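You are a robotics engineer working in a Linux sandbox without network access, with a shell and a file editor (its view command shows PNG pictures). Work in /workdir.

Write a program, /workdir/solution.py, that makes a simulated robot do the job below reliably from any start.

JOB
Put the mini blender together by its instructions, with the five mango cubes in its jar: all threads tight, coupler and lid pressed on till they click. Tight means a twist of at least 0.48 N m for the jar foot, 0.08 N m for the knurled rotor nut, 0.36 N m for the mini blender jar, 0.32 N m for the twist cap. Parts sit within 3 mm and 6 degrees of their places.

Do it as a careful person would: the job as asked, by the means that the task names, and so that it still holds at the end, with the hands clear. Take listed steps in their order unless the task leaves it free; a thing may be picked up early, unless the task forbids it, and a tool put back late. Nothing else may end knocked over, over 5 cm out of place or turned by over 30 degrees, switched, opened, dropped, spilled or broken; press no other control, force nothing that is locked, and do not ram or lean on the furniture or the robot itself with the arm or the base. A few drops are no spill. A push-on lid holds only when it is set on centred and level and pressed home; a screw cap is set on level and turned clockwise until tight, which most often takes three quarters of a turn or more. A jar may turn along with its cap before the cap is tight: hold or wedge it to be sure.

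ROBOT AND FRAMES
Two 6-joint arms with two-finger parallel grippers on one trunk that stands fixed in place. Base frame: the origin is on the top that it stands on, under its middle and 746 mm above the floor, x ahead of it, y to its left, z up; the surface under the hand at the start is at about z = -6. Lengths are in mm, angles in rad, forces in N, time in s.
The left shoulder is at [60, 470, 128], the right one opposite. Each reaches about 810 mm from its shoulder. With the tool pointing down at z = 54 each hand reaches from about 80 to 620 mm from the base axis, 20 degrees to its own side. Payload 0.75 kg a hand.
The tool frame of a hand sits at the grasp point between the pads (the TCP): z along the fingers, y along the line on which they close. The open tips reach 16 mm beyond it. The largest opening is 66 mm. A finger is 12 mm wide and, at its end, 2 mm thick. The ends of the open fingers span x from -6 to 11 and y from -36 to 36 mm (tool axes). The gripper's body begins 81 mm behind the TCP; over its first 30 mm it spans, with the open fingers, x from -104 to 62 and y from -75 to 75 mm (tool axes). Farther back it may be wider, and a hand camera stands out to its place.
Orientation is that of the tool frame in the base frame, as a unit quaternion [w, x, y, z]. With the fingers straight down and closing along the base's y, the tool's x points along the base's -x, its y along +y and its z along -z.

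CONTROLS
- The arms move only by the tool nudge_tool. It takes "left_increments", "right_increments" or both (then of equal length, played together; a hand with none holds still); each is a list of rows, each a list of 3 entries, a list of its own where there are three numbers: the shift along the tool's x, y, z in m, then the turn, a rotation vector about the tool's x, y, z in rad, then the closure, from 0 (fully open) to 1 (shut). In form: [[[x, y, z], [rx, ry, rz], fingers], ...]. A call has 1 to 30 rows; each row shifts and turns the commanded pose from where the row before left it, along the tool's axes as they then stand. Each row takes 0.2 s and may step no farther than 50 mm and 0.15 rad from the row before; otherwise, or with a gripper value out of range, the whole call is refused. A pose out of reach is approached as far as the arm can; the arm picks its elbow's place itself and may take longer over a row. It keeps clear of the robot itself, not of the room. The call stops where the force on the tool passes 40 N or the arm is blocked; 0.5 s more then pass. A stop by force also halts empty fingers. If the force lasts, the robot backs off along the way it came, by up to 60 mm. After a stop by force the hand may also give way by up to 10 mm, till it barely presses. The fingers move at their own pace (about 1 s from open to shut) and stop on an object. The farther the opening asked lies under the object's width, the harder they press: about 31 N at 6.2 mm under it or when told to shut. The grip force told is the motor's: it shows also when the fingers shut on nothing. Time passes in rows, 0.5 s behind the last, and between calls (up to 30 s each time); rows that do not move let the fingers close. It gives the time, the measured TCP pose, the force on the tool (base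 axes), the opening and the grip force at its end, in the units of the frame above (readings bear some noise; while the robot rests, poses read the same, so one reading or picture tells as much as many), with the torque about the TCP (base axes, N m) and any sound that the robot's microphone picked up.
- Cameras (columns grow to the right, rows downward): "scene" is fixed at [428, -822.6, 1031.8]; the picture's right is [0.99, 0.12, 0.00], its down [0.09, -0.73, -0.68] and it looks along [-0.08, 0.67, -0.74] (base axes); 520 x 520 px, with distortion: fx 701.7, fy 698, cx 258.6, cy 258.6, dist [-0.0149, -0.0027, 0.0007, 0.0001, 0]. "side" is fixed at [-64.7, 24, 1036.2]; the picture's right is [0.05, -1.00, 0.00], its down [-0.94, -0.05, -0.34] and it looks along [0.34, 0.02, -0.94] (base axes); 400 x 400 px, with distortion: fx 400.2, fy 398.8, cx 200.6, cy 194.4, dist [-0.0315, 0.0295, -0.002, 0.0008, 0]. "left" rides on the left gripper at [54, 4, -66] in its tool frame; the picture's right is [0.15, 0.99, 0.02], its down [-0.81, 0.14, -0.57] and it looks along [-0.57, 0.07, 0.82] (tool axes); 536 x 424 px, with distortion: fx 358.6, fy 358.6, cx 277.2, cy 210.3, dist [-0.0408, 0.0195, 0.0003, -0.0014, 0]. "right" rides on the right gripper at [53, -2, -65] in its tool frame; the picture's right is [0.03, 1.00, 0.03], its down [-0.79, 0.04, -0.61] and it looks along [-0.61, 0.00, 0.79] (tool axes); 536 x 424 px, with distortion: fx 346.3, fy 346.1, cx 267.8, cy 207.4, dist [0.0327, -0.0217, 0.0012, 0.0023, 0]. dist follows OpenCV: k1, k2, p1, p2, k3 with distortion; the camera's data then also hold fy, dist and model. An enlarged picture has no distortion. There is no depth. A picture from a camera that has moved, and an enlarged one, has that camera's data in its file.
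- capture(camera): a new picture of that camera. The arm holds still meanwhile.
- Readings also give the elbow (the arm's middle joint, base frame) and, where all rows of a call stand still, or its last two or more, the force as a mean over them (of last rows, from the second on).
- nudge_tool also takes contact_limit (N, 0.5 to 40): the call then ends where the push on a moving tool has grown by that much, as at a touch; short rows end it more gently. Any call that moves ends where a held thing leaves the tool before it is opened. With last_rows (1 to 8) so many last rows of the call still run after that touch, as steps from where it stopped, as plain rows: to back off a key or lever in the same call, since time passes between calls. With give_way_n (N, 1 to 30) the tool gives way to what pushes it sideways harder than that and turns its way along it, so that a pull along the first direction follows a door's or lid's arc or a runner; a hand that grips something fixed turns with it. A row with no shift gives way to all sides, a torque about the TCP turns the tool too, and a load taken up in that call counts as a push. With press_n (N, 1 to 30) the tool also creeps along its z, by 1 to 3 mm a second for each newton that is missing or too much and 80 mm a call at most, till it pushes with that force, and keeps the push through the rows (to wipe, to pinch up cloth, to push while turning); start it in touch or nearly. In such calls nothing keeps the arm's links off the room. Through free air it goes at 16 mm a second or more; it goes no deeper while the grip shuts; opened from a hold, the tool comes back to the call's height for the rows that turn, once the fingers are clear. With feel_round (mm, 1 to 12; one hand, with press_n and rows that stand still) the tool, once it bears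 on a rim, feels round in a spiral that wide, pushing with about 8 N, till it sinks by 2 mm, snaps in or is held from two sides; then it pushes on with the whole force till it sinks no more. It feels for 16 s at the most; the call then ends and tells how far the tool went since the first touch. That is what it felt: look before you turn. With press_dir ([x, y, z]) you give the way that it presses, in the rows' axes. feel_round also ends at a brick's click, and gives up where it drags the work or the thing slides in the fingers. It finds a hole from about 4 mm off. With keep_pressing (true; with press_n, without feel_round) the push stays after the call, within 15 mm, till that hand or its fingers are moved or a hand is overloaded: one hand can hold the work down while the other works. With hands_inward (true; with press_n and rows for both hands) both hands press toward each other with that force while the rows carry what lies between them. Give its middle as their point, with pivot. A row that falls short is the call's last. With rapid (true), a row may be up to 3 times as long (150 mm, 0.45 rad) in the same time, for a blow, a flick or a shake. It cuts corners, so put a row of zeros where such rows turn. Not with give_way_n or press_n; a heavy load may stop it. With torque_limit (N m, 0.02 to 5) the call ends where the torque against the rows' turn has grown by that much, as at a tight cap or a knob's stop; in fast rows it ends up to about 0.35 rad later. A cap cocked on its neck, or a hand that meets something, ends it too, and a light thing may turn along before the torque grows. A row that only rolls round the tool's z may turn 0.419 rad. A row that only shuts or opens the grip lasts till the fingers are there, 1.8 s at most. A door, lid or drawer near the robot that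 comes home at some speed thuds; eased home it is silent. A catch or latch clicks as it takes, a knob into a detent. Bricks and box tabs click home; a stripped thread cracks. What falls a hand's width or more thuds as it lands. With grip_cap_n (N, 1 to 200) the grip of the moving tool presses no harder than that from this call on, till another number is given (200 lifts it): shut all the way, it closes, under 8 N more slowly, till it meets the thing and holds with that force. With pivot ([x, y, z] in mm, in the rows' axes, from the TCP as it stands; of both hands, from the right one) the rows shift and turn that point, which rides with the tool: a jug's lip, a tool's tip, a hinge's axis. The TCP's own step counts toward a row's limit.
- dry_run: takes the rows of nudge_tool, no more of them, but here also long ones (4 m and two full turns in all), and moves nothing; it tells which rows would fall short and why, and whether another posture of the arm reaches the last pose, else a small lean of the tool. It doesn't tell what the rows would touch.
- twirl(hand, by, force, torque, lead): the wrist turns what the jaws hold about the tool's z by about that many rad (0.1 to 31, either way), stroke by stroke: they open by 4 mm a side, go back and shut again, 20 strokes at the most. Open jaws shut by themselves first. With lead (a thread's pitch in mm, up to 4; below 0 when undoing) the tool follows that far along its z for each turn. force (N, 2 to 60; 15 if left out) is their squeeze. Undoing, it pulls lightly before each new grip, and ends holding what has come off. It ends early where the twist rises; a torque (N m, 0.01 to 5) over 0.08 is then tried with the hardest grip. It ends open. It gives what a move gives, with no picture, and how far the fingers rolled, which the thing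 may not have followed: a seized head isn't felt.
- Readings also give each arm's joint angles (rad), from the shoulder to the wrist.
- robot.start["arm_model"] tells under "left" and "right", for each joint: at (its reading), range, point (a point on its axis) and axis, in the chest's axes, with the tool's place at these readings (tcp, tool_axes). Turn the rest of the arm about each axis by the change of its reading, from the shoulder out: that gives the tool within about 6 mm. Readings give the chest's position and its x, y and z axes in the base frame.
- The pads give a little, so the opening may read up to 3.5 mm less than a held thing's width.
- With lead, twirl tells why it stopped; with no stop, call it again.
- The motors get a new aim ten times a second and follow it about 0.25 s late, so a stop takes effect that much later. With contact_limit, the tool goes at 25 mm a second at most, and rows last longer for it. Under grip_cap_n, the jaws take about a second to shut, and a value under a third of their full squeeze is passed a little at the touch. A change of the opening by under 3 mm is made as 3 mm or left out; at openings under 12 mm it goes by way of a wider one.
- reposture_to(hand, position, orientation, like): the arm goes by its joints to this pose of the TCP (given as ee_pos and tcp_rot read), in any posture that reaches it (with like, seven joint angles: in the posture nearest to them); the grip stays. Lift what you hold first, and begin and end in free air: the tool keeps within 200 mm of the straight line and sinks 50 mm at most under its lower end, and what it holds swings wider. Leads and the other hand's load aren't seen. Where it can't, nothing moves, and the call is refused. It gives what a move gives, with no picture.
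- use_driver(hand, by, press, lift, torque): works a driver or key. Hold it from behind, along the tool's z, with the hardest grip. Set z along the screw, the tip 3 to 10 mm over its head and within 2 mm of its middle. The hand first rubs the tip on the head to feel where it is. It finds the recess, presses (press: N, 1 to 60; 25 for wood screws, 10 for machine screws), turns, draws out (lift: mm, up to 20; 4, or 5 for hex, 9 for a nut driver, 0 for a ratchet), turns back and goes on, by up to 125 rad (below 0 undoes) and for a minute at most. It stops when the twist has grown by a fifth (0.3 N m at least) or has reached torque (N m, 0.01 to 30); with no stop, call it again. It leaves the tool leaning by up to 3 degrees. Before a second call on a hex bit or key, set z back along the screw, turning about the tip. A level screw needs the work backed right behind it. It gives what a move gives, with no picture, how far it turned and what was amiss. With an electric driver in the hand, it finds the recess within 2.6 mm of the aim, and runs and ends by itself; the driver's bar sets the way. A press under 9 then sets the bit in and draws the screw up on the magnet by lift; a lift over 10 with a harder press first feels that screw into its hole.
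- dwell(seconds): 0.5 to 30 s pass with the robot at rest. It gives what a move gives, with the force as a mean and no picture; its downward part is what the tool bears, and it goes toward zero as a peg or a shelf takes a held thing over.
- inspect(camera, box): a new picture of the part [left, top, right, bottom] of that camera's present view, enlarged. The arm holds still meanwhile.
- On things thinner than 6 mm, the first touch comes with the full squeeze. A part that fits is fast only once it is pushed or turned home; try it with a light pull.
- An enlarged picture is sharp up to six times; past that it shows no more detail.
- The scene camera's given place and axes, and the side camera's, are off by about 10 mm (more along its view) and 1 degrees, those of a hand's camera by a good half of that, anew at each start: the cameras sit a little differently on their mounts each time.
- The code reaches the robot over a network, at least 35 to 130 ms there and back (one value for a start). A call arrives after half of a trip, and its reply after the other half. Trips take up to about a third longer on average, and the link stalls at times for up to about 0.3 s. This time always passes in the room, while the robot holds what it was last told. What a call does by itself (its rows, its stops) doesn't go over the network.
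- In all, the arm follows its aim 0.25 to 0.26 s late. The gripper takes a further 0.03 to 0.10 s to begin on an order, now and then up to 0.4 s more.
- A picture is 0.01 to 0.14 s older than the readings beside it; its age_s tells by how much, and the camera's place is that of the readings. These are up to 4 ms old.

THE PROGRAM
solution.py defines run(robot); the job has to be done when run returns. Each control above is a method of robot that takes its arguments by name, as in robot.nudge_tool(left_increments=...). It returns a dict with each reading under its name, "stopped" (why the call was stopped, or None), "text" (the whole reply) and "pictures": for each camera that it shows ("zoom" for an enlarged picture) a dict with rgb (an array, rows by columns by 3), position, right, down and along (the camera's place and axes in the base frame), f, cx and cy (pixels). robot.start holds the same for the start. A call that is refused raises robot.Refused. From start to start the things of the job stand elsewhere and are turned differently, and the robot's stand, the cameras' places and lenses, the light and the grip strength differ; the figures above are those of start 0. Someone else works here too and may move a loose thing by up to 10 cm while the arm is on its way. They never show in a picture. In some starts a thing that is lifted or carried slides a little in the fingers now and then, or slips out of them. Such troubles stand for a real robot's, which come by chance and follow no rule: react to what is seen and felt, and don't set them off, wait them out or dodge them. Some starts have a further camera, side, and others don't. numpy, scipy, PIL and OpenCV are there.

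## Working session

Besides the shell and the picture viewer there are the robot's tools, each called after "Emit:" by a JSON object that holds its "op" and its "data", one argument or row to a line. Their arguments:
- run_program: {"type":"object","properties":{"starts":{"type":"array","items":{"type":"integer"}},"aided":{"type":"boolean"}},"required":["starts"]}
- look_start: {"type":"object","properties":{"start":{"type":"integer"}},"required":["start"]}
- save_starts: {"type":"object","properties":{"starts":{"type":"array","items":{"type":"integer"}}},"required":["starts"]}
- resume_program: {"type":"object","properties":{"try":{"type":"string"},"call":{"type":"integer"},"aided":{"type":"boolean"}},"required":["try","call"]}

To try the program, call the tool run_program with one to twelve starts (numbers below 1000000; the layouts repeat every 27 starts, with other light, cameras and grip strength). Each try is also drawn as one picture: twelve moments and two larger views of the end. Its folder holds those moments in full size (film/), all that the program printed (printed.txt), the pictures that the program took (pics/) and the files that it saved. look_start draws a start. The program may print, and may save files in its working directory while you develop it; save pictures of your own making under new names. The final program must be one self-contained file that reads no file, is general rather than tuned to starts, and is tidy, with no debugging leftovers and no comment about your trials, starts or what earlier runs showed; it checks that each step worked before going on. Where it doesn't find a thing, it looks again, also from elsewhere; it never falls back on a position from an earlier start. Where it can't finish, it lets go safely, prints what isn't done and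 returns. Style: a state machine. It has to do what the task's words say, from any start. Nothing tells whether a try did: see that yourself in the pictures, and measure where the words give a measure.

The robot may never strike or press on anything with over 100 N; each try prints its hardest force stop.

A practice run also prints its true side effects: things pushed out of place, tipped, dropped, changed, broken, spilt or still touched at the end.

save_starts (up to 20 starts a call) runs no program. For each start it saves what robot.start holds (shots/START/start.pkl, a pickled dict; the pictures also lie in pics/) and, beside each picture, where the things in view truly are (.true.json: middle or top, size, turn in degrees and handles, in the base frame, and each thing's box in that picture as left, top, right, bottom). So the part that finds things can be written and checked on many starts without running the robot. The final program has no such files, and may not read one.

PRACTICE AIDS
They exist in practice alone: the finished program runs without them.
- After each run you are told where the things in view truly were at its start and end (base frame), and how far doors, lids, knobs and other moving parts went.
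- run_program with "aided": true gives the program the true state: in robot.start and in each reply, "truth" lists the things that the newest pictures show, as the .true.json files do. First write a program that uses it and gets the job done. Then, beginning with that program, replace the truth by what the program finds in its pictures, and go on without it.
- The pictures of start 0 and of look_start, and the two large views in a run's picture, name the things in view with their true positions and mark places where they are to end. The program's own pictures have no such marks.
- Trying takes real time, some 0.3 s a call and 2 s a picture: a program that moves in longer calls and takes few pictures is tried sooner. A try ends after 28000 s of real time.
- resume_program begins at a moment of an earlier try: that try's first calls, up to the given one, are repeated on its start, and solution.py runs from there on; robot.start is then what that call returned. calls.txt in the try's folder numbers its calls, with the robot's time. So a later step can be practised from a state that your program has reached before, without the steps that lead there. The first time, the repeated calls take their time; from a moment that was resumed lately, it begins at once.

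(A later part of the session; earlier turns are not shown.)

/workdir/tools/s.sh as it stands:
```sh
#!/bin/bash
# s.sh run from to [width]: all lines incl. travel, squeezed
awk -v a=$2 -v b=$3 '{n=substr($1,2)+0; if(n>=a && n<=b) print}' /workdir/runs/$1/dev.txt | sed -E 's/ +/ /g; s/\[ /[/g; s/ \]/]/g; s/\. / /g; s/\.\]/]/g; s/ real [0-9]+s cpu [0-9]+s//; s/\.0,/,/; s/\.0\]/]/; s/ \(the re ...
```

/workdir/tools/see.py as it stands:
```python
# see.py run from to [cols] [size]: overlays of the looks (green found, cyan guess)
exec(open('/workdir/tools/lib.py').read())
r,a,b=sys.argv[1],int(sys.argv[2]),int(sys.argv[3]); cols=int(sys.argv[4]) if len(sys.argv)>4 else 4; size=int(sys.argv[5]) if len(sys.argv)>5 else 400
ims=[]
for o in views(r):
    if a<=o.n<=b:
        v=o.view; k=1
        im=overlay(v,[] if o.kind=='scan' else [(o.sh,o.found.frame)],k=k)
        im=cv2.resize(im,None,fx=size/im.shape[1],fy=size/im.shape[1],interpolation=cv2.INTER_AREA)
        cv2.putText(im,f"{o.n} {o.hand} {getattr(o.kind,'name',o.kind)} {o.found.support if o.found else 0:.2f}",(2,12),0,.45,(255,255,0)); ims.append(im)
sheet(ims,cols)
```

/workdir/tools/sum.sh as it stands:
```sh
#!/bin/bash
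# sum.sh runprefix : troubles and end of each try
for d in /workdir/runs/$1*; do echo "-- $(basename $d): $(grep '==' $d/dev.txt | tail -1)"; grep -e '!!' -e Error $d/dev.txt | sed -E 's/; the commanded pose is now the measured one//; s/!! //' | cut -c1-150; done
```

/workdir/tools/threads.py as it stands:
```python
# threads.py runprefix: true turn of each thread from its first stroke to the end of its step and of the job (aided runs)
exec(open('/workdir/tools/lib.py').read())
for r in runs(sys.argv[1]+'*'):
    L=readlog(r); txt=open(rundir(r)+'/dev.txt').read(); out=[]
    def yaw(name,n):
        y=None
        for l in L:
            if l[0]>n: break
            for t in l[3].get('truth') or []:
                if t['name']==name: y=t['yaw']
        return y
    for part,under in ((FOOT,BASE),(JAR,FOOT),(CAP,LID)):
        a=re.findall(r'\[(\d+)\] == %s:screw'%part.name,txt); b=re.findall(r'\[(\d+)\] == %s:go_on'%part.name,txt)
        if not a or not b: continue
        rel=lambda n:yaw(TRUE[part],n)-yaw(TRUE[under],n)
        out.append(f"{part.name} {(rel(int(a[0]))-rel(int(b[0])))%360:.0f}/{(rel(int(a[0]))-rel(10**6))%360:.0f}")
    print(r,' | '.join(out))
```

Emit:
{"op": "run_program", "data": {
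  "starts": [12,13,14,16,18,20,22,25,27,33,36,61],
  "aided": true
}}

```text
start 12: the program ran to its end; ended at 1649 s after 900 calls; force stops 0; side effects: none; picture: runs/053_start12/film.png
truly, at the start (base frame, mm): mini blender base middle [289.0, -16.0, 44.0], turned 40.0 degrees; four-winged rotor middle [255.0, 375.0, 7.0], turned 170.0 degrees; sealing ring middle [397.0, 340.0, 25.0], turned 73.0 degrees; mango cube middle [54.0, -282.0, 17.0], turned -8.0 degrees; mango cube middle [88.0, -232.0, 17.0], turned 155.0 degrees; mango cube middle [111.0, -285.0, 17.0], turned 147.0 degrees; mango cube middle [141.0, -248.0, 17.0], turned -75.0 degrees; mango cube middle [176.0, -286.0, 17.0], turned 128.0 degrees; drive coupler middle [213.0, 253.0, 6.0], turned -86.0 degrees; jar foot middle [353.0, 240.0, 24.0], turned -158.0 degrees; knurled rotor nut middle [266.0, 298.0, 7.0], turned 82.0 degrees; mini blender jar middle [282.0, -219.0, 65.0], turned -117.0 degrees; mini blender lid middle [128.0, -151.0, 14.0], turned 64.0 degrees; twist cap middle [234.0, -325.0, 12.0], turned -125.0 degrees; blender parts tray middle [307.0, 301.0, 9.0], turned -103.0 degrees; blender jar tray middle [182.0, -234.0, 1.0], turned -109.0 degrees
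truly, at the end (base frame, mm): mini blender base middle [290.0, -18.0, 44.0], turned 40.0 degrees; four-winged rotor middle [290.0, -19.0, 118.0], turned -126.0 degrees; sealing ring middle [289.0, -18.0, 109.0], turned -147.0 degrees; mango cube middle [280.0, -27.0, 153.0], turned -40.0 degrees; mango cube middle [304.0, -32.0, 123.0], turned 138.0 degrees; mango cube middle [286.0, 4.0, 119.0], turned 178.0 degrees; mango cube middle [306.0, -3.0, 136.0], turned -28.0 degrees; mango cube middle [279.0, -36.0, 133.0], turned 151.0 degrees; drive coupler middle [290.0, -18.0, 90.0], turned -179.0 degrees; jar foot middle [290.0, -18.0, 108.0], turned -57.0 degrees; knurled rotor nut middle [290.0, -18.0, 134.0], turned -148.0 degrees; mini blender jar middle [278.0, -2.0, 178.0], turned 126.0 degrees; mini blender lid middle [290.0, -18.0, 251.0], turned -90.0 degrees; twist cap middle [290.0, -18.0, 270.0], turned 137.0 degrees; blender parts tray middle [306.0, 301.0, 9.0], turned -103.0 degrees; blender jar tray middle [182.0, -234.0, 1.0], turned -109.0 degrees
The blender is together.

start 13: the program ran to its end; ended at 1615 s after 890 calls; force stops 0; side effects: none; picture: runs/053_start13/film.png
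truly, at the start (base frame, mm): mini blender base middle [326.0, 17.0, 44.0], turned -141.0 degrees; four-winged rotor middle [290.0, 385.0, 8.0], turned -165.0 degrees; sealing ring middle [453.0, 348.0, 27.0], turned 87.0 degrees; mango cube middle [299.0, -272.0, 18.0], turned -158.0 degrees; mango cube middle [303.0, -235.0, 18.0], turned 71.0 degrees; mango cube middle [308.0, 271.0, 11.0], turned 125.0 degrees; mango cube middle [360.0, -224.0, 18.0], turned -79.0 degrees; mango cube middle [160.0, -259.0, 7.0], turned -9.0 degrees; drive coupler middle [287.0, 219.0, 8.0], turned 69.0 degrees; jar foot middle [422.0, 220.0, 25.0], turned -81.0 degrees; knurled rotor nut middle [333.0, -260.0, 16.0], turned 73.0 degrees; mini blender jar middle [451.0, -177.0, 64.0], turned -59.0 degrees; mini blender lid middle [293.0, -156.0, 16.0], turned 122.0 degrees; twist cap middle [470.0, -285.0, 14.0], turned 75.0 degrees; small fruit board middle [338.0, -262.0, 4.0], turned 94.0 degrees; blender parts tray middle [373.0, 292.0, 11.0], turned -93.0 degrees
truly, at the end (base frame, mm): mini blender base middle [322.0, 17.0, 44.0], turned -143.0 degrees; four-winged rotor middle [322.0, 16.0, 113.0], turned 49.0 degrees; sealing ring middle [323.0, 17.0, 105.0], turned -134.0 degrees; mango cube middle [344.0, 15.0, 115.0], turned 79.0 degrees; mango cube middle [307.0, 31.0, 134.0], turned 26.0 degrees; mango cube middle [325.0, -4.0, 114.0], turned -146.0 degrees; mango cube middle [320.0, 36.0, 121.0], turned -95.0 degrees; mango cube middle [341.0, 28.0, 131.0], turned -103.0 degrees; drive coupler middle [322.0, 17.0, 87.0], turned -13.0 degrees; jar foot middle [322.0, 17.0, 104.0], turned 38.0 degrees; knurled rotor nut middle [322.0, 17.0, 129.0], turned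 -44.0 degrees; mini blender jar middle [313.0, 33.0, 170.0], turned 118.0 degrees; mini blender lid middle [322.0, 17.0, 239.0], turned 57.0 degrees; twist cap middle [322.0, 17.0, 258.0], turned 133.0 degrees; blender parts tray middle [373.0, 293.0, 11.0], turned -93.0 degrees; small fruit board middle [338.0, -262.0, 4.0], turned 94.0 degrees
The blender is together.

start 14: the program ran to its end; ended at 1643 s after 909 calls; force stops 0; side effects: none; picture: runs/053_start14/film.png
truly, at the start (base frame, mm): mini blender base middle [315.0, 7.0, 40.0], turned -52.0 degrees; four-winged rotor middle [243.0, 346.0, 3.0], turned 84.0 degrees; sealing ring middle [383.0, 340.0, 22.0], turned 112.0 degrees; mango cube middle [251.0, 250.0, 6.0], turned 178.0 degrees; mango cube middle [210.0, -281.0, 13.0], turned -102.0 degrees; mango cube middle [222.0, -321.0, 13.0], turned -31.0 degrees; mango cube middle [262.0, -290.0, 13.0], turned 149.0 degrees; mango cube middle [179.0, -323.0, 13.0], turned 135.0 degrees; drive coupler middle [230.0, 189.0, 3.0], turned 49.0 degrees; jar foot middle [363.0, 209.0, 21.0], turned -145.0 degrees; knurled rotor nut middle [303.0, -335.0, 11.0], turned 164.0 degrees; mini blender jar middle [373.0, -211.0, 62.0], turned -85.0 degrees; mini blender lid middle [213.0, -182.0, 10.0], turned 104.0 degrees; twist cap middle [363.0, -355.0, 8.0], turned -167.0 degrees; blender jar tray middle [294.0, -257.0, -2.0], turned -95.0 degrees; blender parts tray middle [306.0, 280.0, 5.0], turned -91.0 degrees
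truly, at the end (base frame, mm): mini blender base middle [314.0, 5.0, 40.0], turned -55.0 degrees; four-winged rotor middle [313.0, 5.0, 114.0], turned 167.0 degrees; sealing ring middle [313.0, 6.0, 105.0], turned -114.0 degrees; mango cube middle [321.0, -14.0, 118.0], turned -169.0 degrees; mango cube middle [322.0, 26.0, 139.0], turned -179.0 degrees; mango cube middle [333.0, 18.0, 115.0], turned 121.0 degrees; mango cube middle [336.0, 7.0, 134.0], turned 110.0 degrees; mango cube middle [301.0, 22.0, 137.0], turned 82.0 degrees; drive coupler middle [314.0, 5.0, 86.0], turned -28.0 degrees; jar foot middle [314.0, 5.0, 104.0], turned -23.0 degrees; knurled rotor nut middle [314.0, 5.0, 131.0], turned -27.0 degrees; mini blender jar middle [297.0, -5.0, 174.0], turned -148.0 degrees; mini blender lid middle [314.0, 5.0, 247.0], turned -94.0 degrees; twist cap middle [314.0, 5.0, 267.0], turned -44.0 degrees; small fruit board middle [243.0, -313.0, -1.0], turned 85.0 degrees; blender parts tray middle [305.0, 281.0, 5.0], turned -91.0 degrees
The blender is together.

start 16: the program ran to its end; ended at 1806 s after 961 calls; force stops 0; side effects: none; picture: runs/053_start16/film.png
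truly, at the start (base frame, mm): mini blender base middle [319.0, 2.0, 44.0], turned -65.0 degrees; four-winged rotor middle [285.0, 383.0, 7.0], turned -95.0 degrees; sealing ring middle [447.0, 332.0, 25.0], turned -77.0 degrees; mango cube middle [286.0, 290.0, 10.0], turned -54.0 degrees; mango cube middle [162.0, -261.0, 18.0], turned -97.0 degrees; mango cube middle [113.0, -334.0, 18.0], turned -128.0 degrees; mango cube middle [201.0, -274.0, 18.0], turned 89.0 degrees; mango cube middle [229.0, -341.0, 18.0], turned -117.0 degrees; drive coupler middle [274.0, 245.0, 7.0], turned -118.0 degrees; jar foot middle [410.0, 240.0, 25.0], turned -60.0 degrees; knurled rotor nut middle [180.0, -324.0, 15.0], turned -64.0 degrees; mini blender jar middle [332.0, -228.0, 65.0], turned 116.0 degrees; mini blender lid middle [197.0, -181.0, 15.0], turned -49.0 degrees; twist cap middle [304.0, -336.0, 13.0], turned 68.0 degrees; blender jar tray middle [239.0, -258.0, 3.0], turned -101.0 degrees; mini blender leaflet middle [558.0, -50.0, 129.0], turned -104.0 degrees
truly, at the end (base frame, mm): mini blender base middle [323.0, 8.0, 44.0], turned -72.0 degrees; four-winged rotor middle [323.0, 7.0, 117.0], turned 56.0 degrees; sealing ring middle [322.0, 8.0, 108.0], turned 68.0 degrees; mango cube middle [343.0, 10.0, 117.0], turned -16.0 degrees; mango cube middle [335.0, 28.0, 135.0], turned -34.0 degrees; mango cube middle [317.0, 27.0, 119.0], turned -5.0 degrees; mango cube middle [336.0, -8.0, 138.0], turned -69.0 degrees; mango cube middle [327.0, 15.0, 150.0], turned -108.0 degrees; drive coupler middle [323.0, 8.0, 89.0], turned -23.0 degrees; jar foot middle [323.0, 8.0, 107.0], turned 63.0 degrees; knurled rotor nut middle [323.0, 8.0, 133.0], turned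 86.0 degrees; mini blender jar middle [337.0, 20.0, 175.0], turned 39.0 degrees; mini blender lid middle [323.0, 8.0, 247.0], turned -144.0 degrees; twist cap middle [323.0, 8.0, 266.0], turned -127.0 degrees; blender parts tray middle [362.0, 291.0, 9.0], turned -100.0 degrees; small fruit board middle [179.0, -306.0, 3.0], turned 79.0 degrees
rotor, pick: it is not where it was
The blender is together.

start 18: the program ran to its end; ended at 1701 s after 927 calls; force stops 0; side effects: none; picture: runs/053_start18/film.png
truly, at the start (base frame, mm): mini blender base middle [321.0, 50.0, 37.0], turned -130.0 degrees; four-winged rotor middle [274.0, 393.0, 2.0], turned 153.0 degrees; sealing ring middle [437.0, 369.0, 21.0], turned 86.0 degrees; mango cube middle [248.0, -268.0, 12.0], turned 162.0 degrees; mango cube middle [288.0, 317.0, 5.0], turned 164.0 degrees; mango cube middle [290.0, -290.0, 12.0], turned -152.0 degrees; mango cube middle [318.0, -216.0, 12.0], turned -45.0 degrees; mango cube middle [157.0, -212.0, 1.0], turned -47.0 degrees; drive coupler middle [256.0, 266.0, 2.0], turned 13.0 degrees; jar foot middle [427.0, 279.0, 19.0], turned 61.0 degrees; knurled rotor nut middle [271.0, -228.0, 10.0], turned 177.0 degrees; mini blender jar middle [441.0, -130.0, 58.0], turned 155.0 degrees; mini blender lid middle [293.0, -125.0, 10.0], turned 90.0 degrees; twist cap middle [431.0, -246.0, 8.0], turned -59.0 degrees; small fruit board middle [307.0, -255.0, -2.0], turned 91.0 degrees; blender jar tray middle [355.0, -190.0, -2.0], turned -89.0 degrees
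truly, at the end (base frame, mm): mini blender base middle [312.0, 51.0, 37.0], turned -142.0 degrees; four-winged rotor middle [313.0, 51.0, 106.0], turned 41.0 degrees; sealing ring middle [313.0, 51.0, 98.0], turned -122.0 degrees; mango cube middle [306.0, 75.0, 134.0], turned -142.0 degrees; mango cube middle [333.0, 47.0, 109.0], turned 58.0 degrees; mango cube middle [315.0, 69.0, 116.0], turned -116.0 degrees; mango cube middle [295.0, 61.0, 123.0], turned 36.0 degrees; mango cube middle [333.0, 59.0, 126.0], turned -121.0 degrees; drive coupler middle [312.0, 51.0, 80.0], turned 118.0 degrees; jar foot middle [312.0, 51.0, 97.0], turned 49.0 degrees; knurled rotor nut middle [312.0, 51.0, 122.0], turned -140.0 degrees; mini blender jar middle [325.0, 38.0, 163.0], turned -46.0 degrees; mini blender lid middle [312.0, 51.0, 231.0], turned -164.0 degrees; twist cap middle [312.0, 51.0, 250.0], turned 32.0 degrees; green mango bottle middle [375.0, -570.0, 69.0], turned 45.0 degrees; ripe mango bottle middle [204.0, -561.0, 69.0], turned -27.0 degrees
The blender is together.

start 20: the program ran to its end; ended at 1845 s after 990 calls; force stops 0; side effects: none; picture: runs/053_start20/film.png
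truly, at the start (base frame, mm): mini blender base middle [355.0, 43.0, 48.0], turned 102.0 degrees; four-winged rotor middle [319.0, 370.0, 11.0], turned -92.0 degrees; sealing ring middle [458.0, 338.0, 27.0], turned -87.0 degrees; mango cube middle [223.0, -311.0, 22.0], turned -167.0 degrees; mango cube middle [216.0, -265.0, 22.0], turned -32.0 degrees; mango cube middle [277.0, -316.0, 22.0], turned -84.0 degrees; mango cube middle [303.0, -255.0, 22.0], turned -110.0 degrees; mango cube middle [340.0, -282.0, 22.0], turned -58.0 degrees; drive coupler middle [278.0, 243.0, 11.0], turned -72.0 degrees; jar foot middle [430.0, 235.0, 29.0], turned 124.0 degrees; knurled rotor nut middle [351.0, 270.0, 11.0], turned -42.0 degrees; mini blender jar middle [400.0, -206.0, 70.0], turned 127.0 degrees; mini blender lid middle [264.0, -156.0, 19.0], turned -96.0 degrees; twist cap middle [395.0, -308.0, 17.0], turned -141.0 degrees; blender jar tray middle [327.0, -224.0, 7.0], turned -95.0 degrees; small fruit board middle [272.0, -282.0, 7.0], turned 85.0 degrees
truly, at the end (base frame, mm): mini blender base middle [366.0, 53.0, 48.0], turned 84.0 degrees; four-winged rotor middle [366.0, 52.0, 121.0], turned -154.0 degrees; sealing ring middle [366.0, 54.0, 113.0], turned 59.0 degrees; mango cube middle [372.0, 72.0, 123.0], turned -164.0 degrees; mango cube middle [346.0, 62.0, 124.0], turned -124.0 degrees; mango cube middle [390.0, 65.0, 151.0], turned -87.0 degrees; mango cube middle [385.0, 51.0, 133.0], turned 107.0 degrees; mango cube middle [370.0, 75.0, 144.0], turned 21.0 degrees; drive coupler middle [366.0, 53.0, 94.0], turned -153.0 degrees; jar foot middle [366.0, 53.0, 112.0], turned -108.0 degrees; knurled rotor nut middle [366.0, 53.0, 138.0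], turned -142.0 degrees; mini blender jar middle [374.0, 36.0, 181.0], turned -64.0 degrees; mini blender lid middle [366.0, 53.0, 253.0], turned 178.0 degrees; twist cap middle [366.0, 53.0, 272.0], turned -65.0 degrees; small fruit board middle [272.0, -282.0, 7.0], turned 85.0 degrees; blender parts tray middle [384.0, 291.0, 12.0], turned -96.0 degrees
mango cube, fill: stopped in row 6 (right hand): the held thing left the tool; the commanded pose is now the measured one
The blender is together.

start 22: the program ran to its end; ended at 1731 s after 921 calls; force stops 0; side effects: none; picture: runs/053_start22/film.png
truly, at the start (base frame, mm): mini blender base middle [329.0, 12.0, 40.0], turned 26.0 degrees; four-winged rotor middle [338.0, 338.0, 3.0], turned -28.0 degrees; sealing ring middle [484.0, 321.0, 21.0], turned 101.0 degrees; mango cube middle [235.0, -296.0, 13.0], turned -68.0 degrees; mango cube middle [296.0, -295.0, 13.0], turned 33.0 degrees; mango cube middle [284.0, -357.0, 13.0], turned -39.0 degrees; mango cube middle [320.0, 287.0, 5.0], turned 147.0 degrees; mango cube middle [154.0, -329.0, 1.0], turned 18.0 degrees; drive coupler middle [308.0, 202.0, 2.0], turned 104.0 degrees; jar foot middle [446.0, 231.0, 20.0], turned 52.0 degrees; knurled rotor nut middle [250.0, -329.0, 10.0], turned -49.0 degrees; mini blender jar middle [427.0, -221.0, 61.0], turned -22.0 degrees; mini blender lid middle [302.0, -195.0, 10.0], turned 46.0 degrees; twist cap middle [436.0, -346.0, 8.0], turned -105.0 degrees; blender jar tray middle [345.0, -261.0, -2.0], turned -96.0 degrees; small fruit board middle [293.0, -322.0, -1.0], turned 84.0 degrees
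truly, at the end (base frame, mm): mini blender base middle [329.0, 17.0, 40.0], turned 19.0 degrees; four-winged rotor middle [329.0, 17.0, 112.0], turned 53.0 degrees; sealing ring middle [328.0, 17.0, 103.0], turned -98.0 degrees; mango cube middle [324.0, 38.0, 117.0], turned 21.0 degrees; mango cube middle [310.0, 27.0, 131.0], turned 32.0 degrees; mango cube middle [348.0, 7.0, 117.0], turned 132.0 degrees; mango cube middle [334.0, -5.0, 133.0], turned 125.0 degrees; mango cube middle [343.0, 32.0, 131.0], turned 64.0 degrees; drive coupler middle [329.0, 17.0, 85.0], turned 24.0 degrees; jar foot middle [329.0, 17.0, 102.0], turned -130.0 degrees; knurled rotor nut middle [329.0, 17.0, 129.0], turned 3.0 degrees; mini blender jar middle [311.0, 23.0, 171.0], turned 160.0 degrees; mini blender lid middle [329.0, 17.0, 243.0], turned -168.0 degrees; twist cap middle [329.0, 17.0, 263.0], turned -137.0 degrees; small fruit board middle [293.0, -322.0, -1.0], turned 84.0 degrees; blender jar tray middle [345.0, -261.0, -2.0], turned -96.0 degrees
jar foot, check: it does not sit right
rotor nut, lower: it does not go in
The blender is together.

start 25: the program ran to its end; ended at 1634 s after 827 calls; force stops 0; side effects: none; picture: runs/053_start25/film.png
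truly, at the start (base frame, mm): mini blender base middle [357.0, 54.0, 43.0], turned -85.0 degrees; four-winged rotor middle [298.0, 403.0, 6.0], turned 63.0 degrees; sealing ring middle [462.0, 352.0, 25.0], turned 74.0 degrees; mango cube middle [203.0, -303.0, 16.0], turned 167.0 degrees; mango cube middle [326.0, 287.0, 9.0], turned 66.0 degrees; mango cube middle [245.0, -329.0, 16.0], turned -46.0 degrees; mango cube middle [260.0, -281.0, 16.0], turned -49.0 degrees; mango cube middle [318.0, -283.0, 16.0], turned 16.0 degrees; drive coupler middle [287.0, 237.0, 6.0], turned 22.0 degrees; jar foot middle [441.0, 263.0, 24.0], turned 102.0 degrees; knurled rotor nut middle [221.0, -263.0, 14.0], turned 179.0 degrees; mini blender jar middle [389.0, -191.0, 65.0], turned -125.0 degrees; mini blender lid middle [253.0, -158.0, 14.0], turned -149.0 degrees; twist cap middle [407.0, -307.0, 12.0], turned -82.0 degrees; blender jar tray middle [319.0, -231.0, 2.0], turned -96.0 degrees; small fruit board middle [258.0, -298.0, 2.0], turned 85.0 degrees
truly, at the end (base frame, mm): mini blender base middle [358.0, 53.0, 43.0], turned -87.0 degrees; four-winged rotor middle [358.0, 53.0, 116.0], turned -107.0 degrees; sealing ring middle [357.0, 54.0, 107.0], turned -120.0 degrees; mango cube middle [344.0, 69.0, 118.0], turned -120.0 degrees; mango cube middle [374.0, 42.0, 132.0], turned 58.0 degrees; mango cube middle [377.0, 62.0, 119.0], turned -50.0 degrees; mango cube middle [342.0, 69.0, 143.0], turned -82.0 degrees; mango cube middle [365.0, 74.0, 135.0], turned 59.0 degrees; drive coupler middle [358.0, 53.0, 89.0], turned -36.0 degrees; jar foot middle [358.0, 53.0, 106.0], turned -132.0 degrees; knurled rotor nut middle [358.0, 53.0, 133.0], turned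 18.0 degrees; mini blender jar middle [345.0, 39.0, 175.0], turned -131.0 degrees; mini blender lid middle [358.0, 53.0, 247.0], turned 122.0 degrees; twist cap middle [358.0, 53.0, 267.0], turned 33.0 degrees; green mango bottle middle [305.0, -609.0, 73.0], turned -18.0 degrees; blender parts tray middle [378.0, 309.0, 8.0], turned -99.0 degrees
The blender is together.

start 27: the program ran to its end; ended at 2404 s after 1253 calls; force stops 0; side effects: none; picture: runs/053_start27/film.png
truly, at the start (base frame, mm): mini blender base middle [422.0, 70.0, 44.0], turned 29.0 degrees; four-winged rotor middle [278.0, 427.0, 6.0], turned -37.0 degrees; sealing ring middle [397.0, 428.0, 24.0], turned 96.0 degrees; mango cube middle [245.0, -271.0, 17.0], turned 174.0 degrees; mango cube middle [261.0, -228.0, 17.0], turned -22.0 degrees; mango cube middle [324.0, -269.0, 17.0], turned -99.0 degrees; mango cube middle [320.0, -225.0, 17.0], turned 128.0 degrees; mango cube middle [175.0, -216.0, 5.0], turned -157.0 degrees; drive coupler middle [232.0, 281.0, 6.0], turned 69.0 degrees; jar foot middle [385.0, 316.0, 24.0], turned 12.0 degrees; knurled rotor nut middle [266.0, 364.0, 6.0], turned -156.0 degrees; mini blender jar middle [442.0, -147.0, 65.0], turned -52.0 degrees; mini blender lid middle [290.0, -126.0, 14.0], turned -42.0 degrees; twist cap middle [440.0, -245.0, 12.0], turned -26.0 degrees; small fruit board middle [310.0, -244.0, 2.0], turned 91.0 degrees; blender jar tray middle [358.0, -182.0, 1.0], turned -89.0 degrees
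truly, at the end (base frame, mm): mini blender base middle [418.0, 69.0, 44.0], turned 26.0 degrees; four-winged rotor middle [418.0, 69.0, 118.0], turned 2.0 degrees; sealing ring middle [418.0, 69.0, 109.0], turned -113.0 degrees; mango cube middle [406.0, 86.0, 124.0], turned 22.0 degrees; mango cube middle [439.0, 76.0, 137.0], turned -56.0 degrees; mango cube middle [432.0, 54.0, 120.0], turned 78.0 degrees; mango cube middle [430.0, 86.0, 120.0], turned -15.0 degrees; mango cube middle [406.0, 53.0, 122.0], turned -61.0 degrees; drive coupler middle [418.0, 69.0, 90.0], turned 168.0 degrees; jar foot middle [418.0, 69.0, 108.0], turned 128.0 degrees; knurled rotor nut middle [418.0, 69.0, 135.0], turned -45.0 degrees; mini blender jar middle [418.0, 89.0, 178.0], turned 92.0 degrees; mini blender lid middle [418.0, 69.0, 251.0], turned -131.0 degrees; twist cap middle [418.0, 69.0, 271.0], turned 10.0 degrees; green mango bottle middle [403.0, -551.0, 64.0], turned 48.0 degrees; blender parts tray middle [330.0, 363.0, 8.0], turned -84.0 degrees
twist cap, screw: the other hand does not get at the lid
twist cap, screw: the other hand does not get at the lid
twist cap, screw: the other hand does not get at the lid
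twist cap, screw: the other hand does not get at the lid
twist cap, screw: the other hand does not get at the lid
twist cap, screw: the other hand does not get at the lid
The blender is together.

start 33: the program ran to its end; ended at 3546 s after 1621 calls; force stops 0; side effects: none; picture: runs/053_start33/film.png
truly, at the start (base frame, mm): mini blender base middle [320.0, 39.0, 39.0], turned -45.0 degrees; four-winged rotor middle [260.0, 377.0, 4.0], turned -42.0 degrees; sealing ring middle [418.0, 368.0, 23.0], turned -85.0 degrees; mango cube middle [217.0, -328.0, 14.0], turned 137.0 degrees; mango cube middle [289.0, -336.0, 14.0], turned 76.0 degrees; mango cube middle [293.0, -275.0, 14.0], turned -15.0 degrees; mango cube middle [353.0, -311.0, 14.0], turned 72.0 degrees; drive coupler middle [240.0, 268.0, 4.0], turned -106.0 degrees; jar foot middle [372.0, 259.0, 21.0], turned -3.0 degrees; knurled rotor nut middle [276.0, 333.0, 4.0], turned 126.0 degrees; mini blender jar middle [389.0, -186.0, 59.0], turned 115.0 degrees; mini blender lid middle [255.0, -165.0, 11.0], turned -62.0 degrees; twist cap middle [401.0, -297.0, 9.0], turned 79.0 degrees; blender jar tray middle [331.0, -236.0, -1.0], turned -88.0 degrees; small fruit board middle [284.0, -302.0, 0.0], turned 92.0 degrees; mini blender leaflet middle [600.0, -73.0, 116.0], turned -93.0 degrees
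truly, at the end (base frame, mm): mini blender base middle [316.0, 39.0, 39.0], turned -51.0 degrees; four-winged rotor middle [317.0, 39.0, 108.0], turned -123.0 degrees; sealing ring middle [316.0, 40.0, 100.0], turned 88.0 degrees; mango cube middle [308.0, 57.0, 110.0], turned -138.0 degrees; mango cube middle [323.0, 20.0, 111.0], turned 118.0 degrees; mango cube middle [337.0, 41.0, 112.0], turned 17.0 degrees; mango cube middle [299.0, 32.0, 116.0], turned -67.0 degrees; mango cube middle [325.0, 57.0, 127.0], turned 147.0 degrees; jar foot middle [316.0, 39.0, 99.0], turned -16.0 degrees; knurled rotor nut middle [316.0, 39.0, 123.0], turned -154.0 degrees; mini blender jar middle [326.0, 24.0, 164.0], turned -59.0 degrees; mini blender lid middle [316.0, 39.0, 232.0], turned -147.0 degrees; twist cap middle [401.0, -297.0, 9.0], turned 79.0 degrees; small fruit board middle [284.0, -302.0, 0.0], turned 92.0 degrees; blender parts tray middle [334.0, 318.0, 7.0], turned -97.0 degrees; ripe mango bottle middle [219.0, -606.0, 68.0], turned -28.0 degrees
twist cap, pick: it is not where it was
twist cap, pick: it is not where it was
twist cap, pick: it is not where it was
twist cap, pick: it is not where it was
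twist cap, pick: it is not where it was
twist cap, pick: it is not where it was
twist cap, pick: it is not where it was
twist cap, pick: it is not where it was
twist cap, pick: it is not where it was
twist cap, pick: it is not where it was
Not done: twist cap

start 36: the program ran to its end; ended at 1566 s after 839 calls; force stops 0; side effects: none; picture: runs/053_start36/film.png
truly, at the start (base frame, mm): mini blender base middle [342.0, -32.0, 47.0], turned -163.0 degrees; four-winged rotor middle [321.0, 332.0, 11.0], turned -134.0 degrees; sealing ring middle [492.0, 310.0, 30.0], turned 69.0 degrees; mango cube middle [342.0, 277.0, 13.0], turned -44.0 degrees; mango cube middle [238.0, -292.0, 21.0], turned -99.0 degrees; mango cube middle [288.0, -329.0, 21.0], turned -126.0 degrees; mango cube middle [289.0, -283.0, 21.0], turned -54.0 degrees; mango cube middle [340.0, -305.0, 21.0], turned -31.0 degrees; drive coupler middle [276.0, 218.0, 11.0], turned 168.0 degrees; jar foot middle [467.0, 220.0, 28.0], turned -26.0 degrees; knurled rotor nut middle [222.0, -335.0, 19.0], turned -120.0 degrees; mini blender jar middle [418.0, -246.0, 68.0], turned -62.0 degrees; mini blender lid middle [273.0, -202.0, 18.0], turned -177.0 degrees; twist cap middle [389.0, -325.0, 16.0], turned 119.0 degrees; blender jar tray middle [330.0, -262.0, 6.0], turned -98.0 degrees; blender parts tray middle [404.0, 263.0, 13.0], turned -98.0 degrees
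truly, at the end (base frame, mm): mini blender base middle [343.0, -30.0, 47.0], turned -169.0 degrees; four-winged rotor middle [343.0, -30.0, 118.0], turned 71.0 degrees; sealing ring middle [343.0, -29.0, 110.0], turned -164.0 degrees; mango cube middle [356.0, -47.0, 123.0], turned -54.0 degrees; mango cube middle [324.0, -35.0, 121.0], turned 1.0 degrees; mango cube middle [363.0, -23.0, 121.0], turned -140.0 degrees; mango cube middle [354.0, -10.0, 138.0], turned -14.0 degrees; mango cube middle [338.0, -50.0, 136.0], turned -83.0 degrees; drive coupler middle [343.0, -30.0, 91.0], turned 29.0 degrees; jar foot middle [343.0, -30.0, 109.0], turned 6.0 degrees; knurled rotor nut middle [343.0, -30.0, 134.0], turned 114.0 degrees; mini blender jar middle [337.0, -48.0, 176.0], turned -108.0 degrees; mini blender lid middle [343.0, -30.0, 247.0], turned -48.0 degrees; twist cap middle [343.0, -30.0, 266.0], turned -133.0 degrees; small fruit board middle [273.0, -314.0, 7.0], turned 82.0 degrees; blender jar tray middle [330.0, -262.0, 6.0], turned -98.0 degrees
rotor, pick: it is not where it was
The blender is together.

start 61: the program ran to its end; ended at 1762 s after 956 calls; force stops 1, the hardest at 40 N; side effects: none; picture: runs/053_start61/film.png
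truly, at the start (base frame, mm): mini blender base middle [294.0, -11.0, 39.0], turned 177.0 degrees; four-winged rotor middle [276.0, 337.0, 2.0], turned 75.0 degrees; sealing ring middle [427.0, 283.0, 20.0], turned 52.0 degrees; mango cube middle [159.0, -295.0, 12.0], turned 159.0 degrees; mango cube middle [176.0, -244.0, 12.0], turned -73.0 degrees; mango cube middle [216.0, -302.0, 12.0], turned 142.0 degrees; mango cube middle [225.0, -244.0, 12.0], turned -2.0 degrees; mango cube middle [54.0, -276.0, 1.0], turned -156.0 degrees; drive coupler middle [250.0, 180.0, 2.0], turned -131.0 degrees; jar foot middle [408.0, 184.0, 19.0], turned -74.0 degrees; knurled rotor nut middle [263.0, 254.0, 2.0], turned -76.0 degrees; mini blender jar middle [354.0, -190.0, 60.0], turned 122.0 degrees; mini blender lid middle [209.0, -168.0, 10.0], turned 120.0 degrees; twist cap middle [342.0, -320.0, 8.0], turned 164.0 degrees; mini blender leaflet middle [547.0, -38.0, 114.0], turned -99.0 degrees; small fruit board middle [211.0, -283.0, -2.0], turned 85.0 degrees
truly, at the end (base frame, mm): mini blender base middle [299.0, -14.0, 39.0], turned 169.0 degrees; four-winged rotor middle [298.0, -15.0, 111.0], turned -166.0 degrees; sealing ring middle [298.0, -13.0, 102.0], turned -161.0 degrees; mango cube middle [307.0, 4.0, 114.0], turned 157.0 degrees; mango cube middle [281.0, -3.0, 121.0], turned -35.0 degrees; mango cube middle [309.0, 6.0, 133.0], turned 149.0 degrees; mango cube middle [285.0, -32.0, 129.0], turned -129.0 degrees; mango cube middle [317.0, -26.0, 133.0], turned 146.0 degrees; drive coupler middle [299.0, -14.0, 84.0], turned 159.0 degrees; jar foot middle [299.0, -14.0, 101.0], turned 56.0 degrees; knurled rotor nut middle [299.0, -14.0,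 127.0], turned -82.0 degrees; mini blender jar middle [308.0, 2.0, 170.0], turned 59.0 degrees; mini blender lid middle [299.0, -14.0, 241.0], turned -113.0 degrees; twist cap middle [299.0, -14.0, 261.0], turned -133.0 degrees; small fruit board middle [211.0, -283.0, -2.0], turned 85.0 degrees; blender parts tray middle [341.0, 243.0, 4.0], turned -103.0 degrees
mango cube, fill: stopped in row 1 (right hand): the held thing left the tool; the commanded pose is now the measured one
lid, press: it does not click
The blender is together.
```

```bash
cd /workdir; tools/sum.sh 053 | grep -v together; python3 tools/threads.py 053; n=$(grep "== twist cap:find" runs/053_start33/dev.txt | head -1 | sed -E 's/\[([0-9]+).*/\1/'); tools/s.sh 053_start33 $n $((n+60)) | grep -v "travel\|face"; grep "hint twist" runs/053_start33/dev.txt | head -20
```

```text
-- 053_start12: [897] == :finish sim 1634s real 2288s cpu 221s
-- 053_start13: [886] == :finish sim 1596s real 2143s cpu 221s
-- 053_start14: [906] == :finish sim 1626s real 2295s cpu 221s
-- 053_start16: [958] == :finish sim 1790s real 2422s cpu 234s
[237] rotor, pick: it is not where it was
-- 053_start18: [923] == :finish sim 1682s real 2281s cpu 219s
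-- 053_start20: [986] == :finish sim 1826s real 2520s cpu 238s
[689] mango cube, fill: stopped in row 6 (right hand): the held thing left the tool
-- 053_start22: [917] == :finish sim 1713s real 2270s cpu 230s
[239] jar foot, check: it does not sit right
[374] rotor nut, lower: it does not go in
-- 053_start25: [823] == :finish sim 1614s real 2144s cpu 210s
-- 053_start27: [1250] == :finish sim 2387s real 3203s cpu 285s
[1071] twist cap, screw: the other hand does not get at the lid
[1096] twist cap, screw: the other hand does not get at the lid
[1119] twist cap, screw: the other hand does not get at the lid
[1141] twist cap, screw: the other hand does not get at the lid
[1168] twist cap, screw: the other hand does not get at the lid
[1190] twist cap, screw: the other hand does not get at the lid
-- 053_start33: [1619] == twist cap:finish sim 3536s real 3423s cpu 402s
[784] twist cap, pick: it is not where it was
[793] twist cap, pick: it is not where it was
[802] twist cap, pick: it is not where it was
[887] twist cap, pick: it is not where it was
[1126] twist cap, pick: it is not where it was
[1293] twist cap, pick: it is not where it was
[1373] twist cap, pick: it is not where it was
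[1457] twist cap, pick: it is not where it was
[1541] twist cap, pick: it is not where it was
[1619] twist cap, pick: it is not where it was
[1621] Not done: twist cap
-- 053_start36: [837] == :finish sim 1551s real 2122s cpu 216s
[216] rotor, pick: it is not where it was
-- 053_start61: [953] == :finish sim 1746s real 2365s cpu 226s
[667] mango cube, fill: stopped in row 1 (right hand): the held thing left the tool
[839] lid, press: it does not click
053_start12 jar foot 89/90 | jar 274/275 | twist cap 71/71
053_start13 jar foot 90/91 | jar 274/273 | twist cap 72/72
053_start14 jar foot 91/90 | jar 276/276 | twist cap 72/72
053_start16 jar foot 91/91 | jar 276/276 | twist cap 73/73
053_start18 jar foot 88/88 | jar 274/275 | twist cap 72/72
053_start20 jar foot 90/90 | jar 289/289 | twist cap 72/72
053_start22 jar foot 90/89 | jar 276/276 | twist cap 72/72
053_start25 jar foot 90/90 | jar 275/275 | twist cap 72/72
053_start27 jar foot 90/90 | jar 275/275 | twist cap 72/72
053_start33 jar foot 89/89 | jar 274/274
053_start36 jar foot 90/90 | jar 273/274 | twist cap 72/72
053_start61 jar foot 86/86 | jar 274/274 | twist cap 72/72
[776] measure lid rel [-0 0.7 -0.1] tilt [-0.1 0.1] | moved [0.7 0.8 -0.1] own [0 0.1 -0.4](0.96) -- other [-0.2 -0.3 1.2](0.93) [-0.2 -0.1 1.1](0.79) TRUE [0 0 -0.7] yaw -147 tilt 0 base yaw -51 tilt 0 [316, 39]
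[776] == lid:go_on sim 1429s
[776] == twist cap:find sim 1429s
[780] located twist cap at [402.3 -299.1 -2] off [1.3 -2.1 2]
[780] == twist cap:pick sim 1443s
[780] plan twist cap right lean 0.8 merit 0.73
[782] seat at [318 35.6 -5.6] off [2 -3.4 1.6] 0.9
[784] unseen right twist cap 0.43
[784] !! twist cap, pick: it is not where it was
[784] == twist cap:recover sim 1451s
[784] == twist cap:find sim 1451s
[789] located twist cap at [402.4 -299.4 -2.7] off [1.4 -2.4 1.3]
[789] == twist cap:pick sim 1466s
[789] plan twist cap right lean 0.8 merit 0.73
[791] seat at [318.6 36.3 -5.6] off [2.6 -2.7 1.6] 0.92
[793] unseen right twist cap 0.46
[793] !! twist cap, pick: it is not where it was
[793] == twist cap:recover sim 1474s
[793] == twist cap:find sim 1474s
[798] located twist cap at [402.5 -299.3 -2.6] off [1.5 -2.3 1.4]
[798] == twist cap:pick sim 1490s
[798] plan twist cap right lean 0.8 merit 0.73
[800] seat at [318 35.4 -5.6] off [2 -3.6 1.6] 0.9
[802] unseen right twist cap 0.44
[802] !! twist cap, pick: it is not where it was
[802] == twist cap:recover sim 1500s
[802] == twist cap:find sim 1500s
[805] hint twist cap 0.82 0.67 at [402.7 -298.7 -4.4] off [1.7 -1.7 -0.4]
[806] unseen right twist cap 0.35
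[806] hint twist cap 0.38 0.0 at [645.1 -327.3 -1] off [244.1 -30.3 3]
[809] hint twist cap 0.81 0.67 at [401.5 -298.4 -3.6] off [0.5 -1.4 0.4]
[813] hint twist cap 0.94 0.63 at [402.2 -300.4 -4.7] off [1.2 -3.4 -0.7]
[817] hint twist cap 0.88 0.71 at [402.9 -298.8 -3.9] off [1.9 -1.8 0.1]
[818] hint twist cap 0.39 0.7 at [401.5 -299.3 -1.3] off [0.5 -2.3 2.7]
[821] unseen left twist cap 0.22
[821] hint twist cap 0.41 0.0 at [304.6 162.5 0.1] off [-96.4 459.5 4.1]
[828] unseen left twist cap 0.25
[828] hint twist cap 0.39 0.0 at [165.5 294.4 1.9] off [-235.5 591.4 5.9]
[44] hint twist cap 0.9 0.71 at [ 403.2 -298.4   -4.6] off [ 2.2 -1.4 -0.6]
[805] hint twist cap 0.82 0.67 at [ 402.7 -298.7   -4.4] off [ 1.7 -1.7 -0.4]
[806] hint twist cap 0.38 0.0 at [ 645.1 -327.3   -1. ] off [244.1 -30.3   3. ]
[809] hint twist cap 0.81 0.67 at [ 401.5 -298.4   -3.6] off [ 0.5 -1.4  0.4]
[813] hint twist cap 0.94 0.63 at [ 402.2 -300.4   -4.7] off [ 1.2 -3.4 -0.7]
[817] hint twist cap 0.88 0.71 at [ 402.9 -298.8   -3.9] off [ 1.9 -1.8  0.1]
[818] hint twist cap 0.39 0.7 at [ 401.5 -299.3   -1.3] off [ 0.5 -2.3  2.7]
[821] hint twist cap 0.41 0.0 at [304.6 162.5   0.1] off [-96.4 459.5   4.1]
[828] hint twist cap 0.39 0.0 at [165.5 294.4   1.9] off [-235.5  591.4    5.9]
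[843] hint twist cap 0.4 0.0 at [-11.1  26.2  -1.7] off [-412.1  323.2    2.3]
[844] hint twist cap 0.37 0.0 at [-4.7 30.7  2.1] off [-405.7  327.7    6.1]
[848] hint twist cap 0.66 0.57 at [ 399.8 -296.6   -9.6] off [-1.2  0.4 -5.6]
[849] hint twist cap 0.4 0.56 at [ 400.7 -297.9   -5.2] off [-0.3 -0.9 -1.2]
[853] hint twist cap 0.53 0.0 at [208.9 476.4  -2.3] off [-192.1  773.4    1.7]
[857] hint twist cap 0.82 0.66 at [ 402.9 -299.7   -4.3] off [ 1.9 -2.7 -0.3]
[858] hint twist cap 0.37 0.0 at [ 376.5 -384.5   -0.1] off [-24.5 -87.5   3.9]
[865] hint twist cap 0.44 0.0 at [350.2 -91.1  -1.5] off [-50.8 205.9   2.5]
[869] hint twist cap 0.38 0.0 at [450.6  68.7   1.9] off [ 49.6 365.7   5.9]
[873] hint twist cap 0.47 0.0 at [417.7 129.7  -0.7] off [ 16.7 426.7   3.3]
[874] hint twist cap 0.44 0.0 at [414.2 126.8   2.6] off [ 13.2 423.8   6.6]
```

```bash
cd /workdir && python3 tools/see.py 053_start33 777 793 4 440
```

```text
(no output)
```

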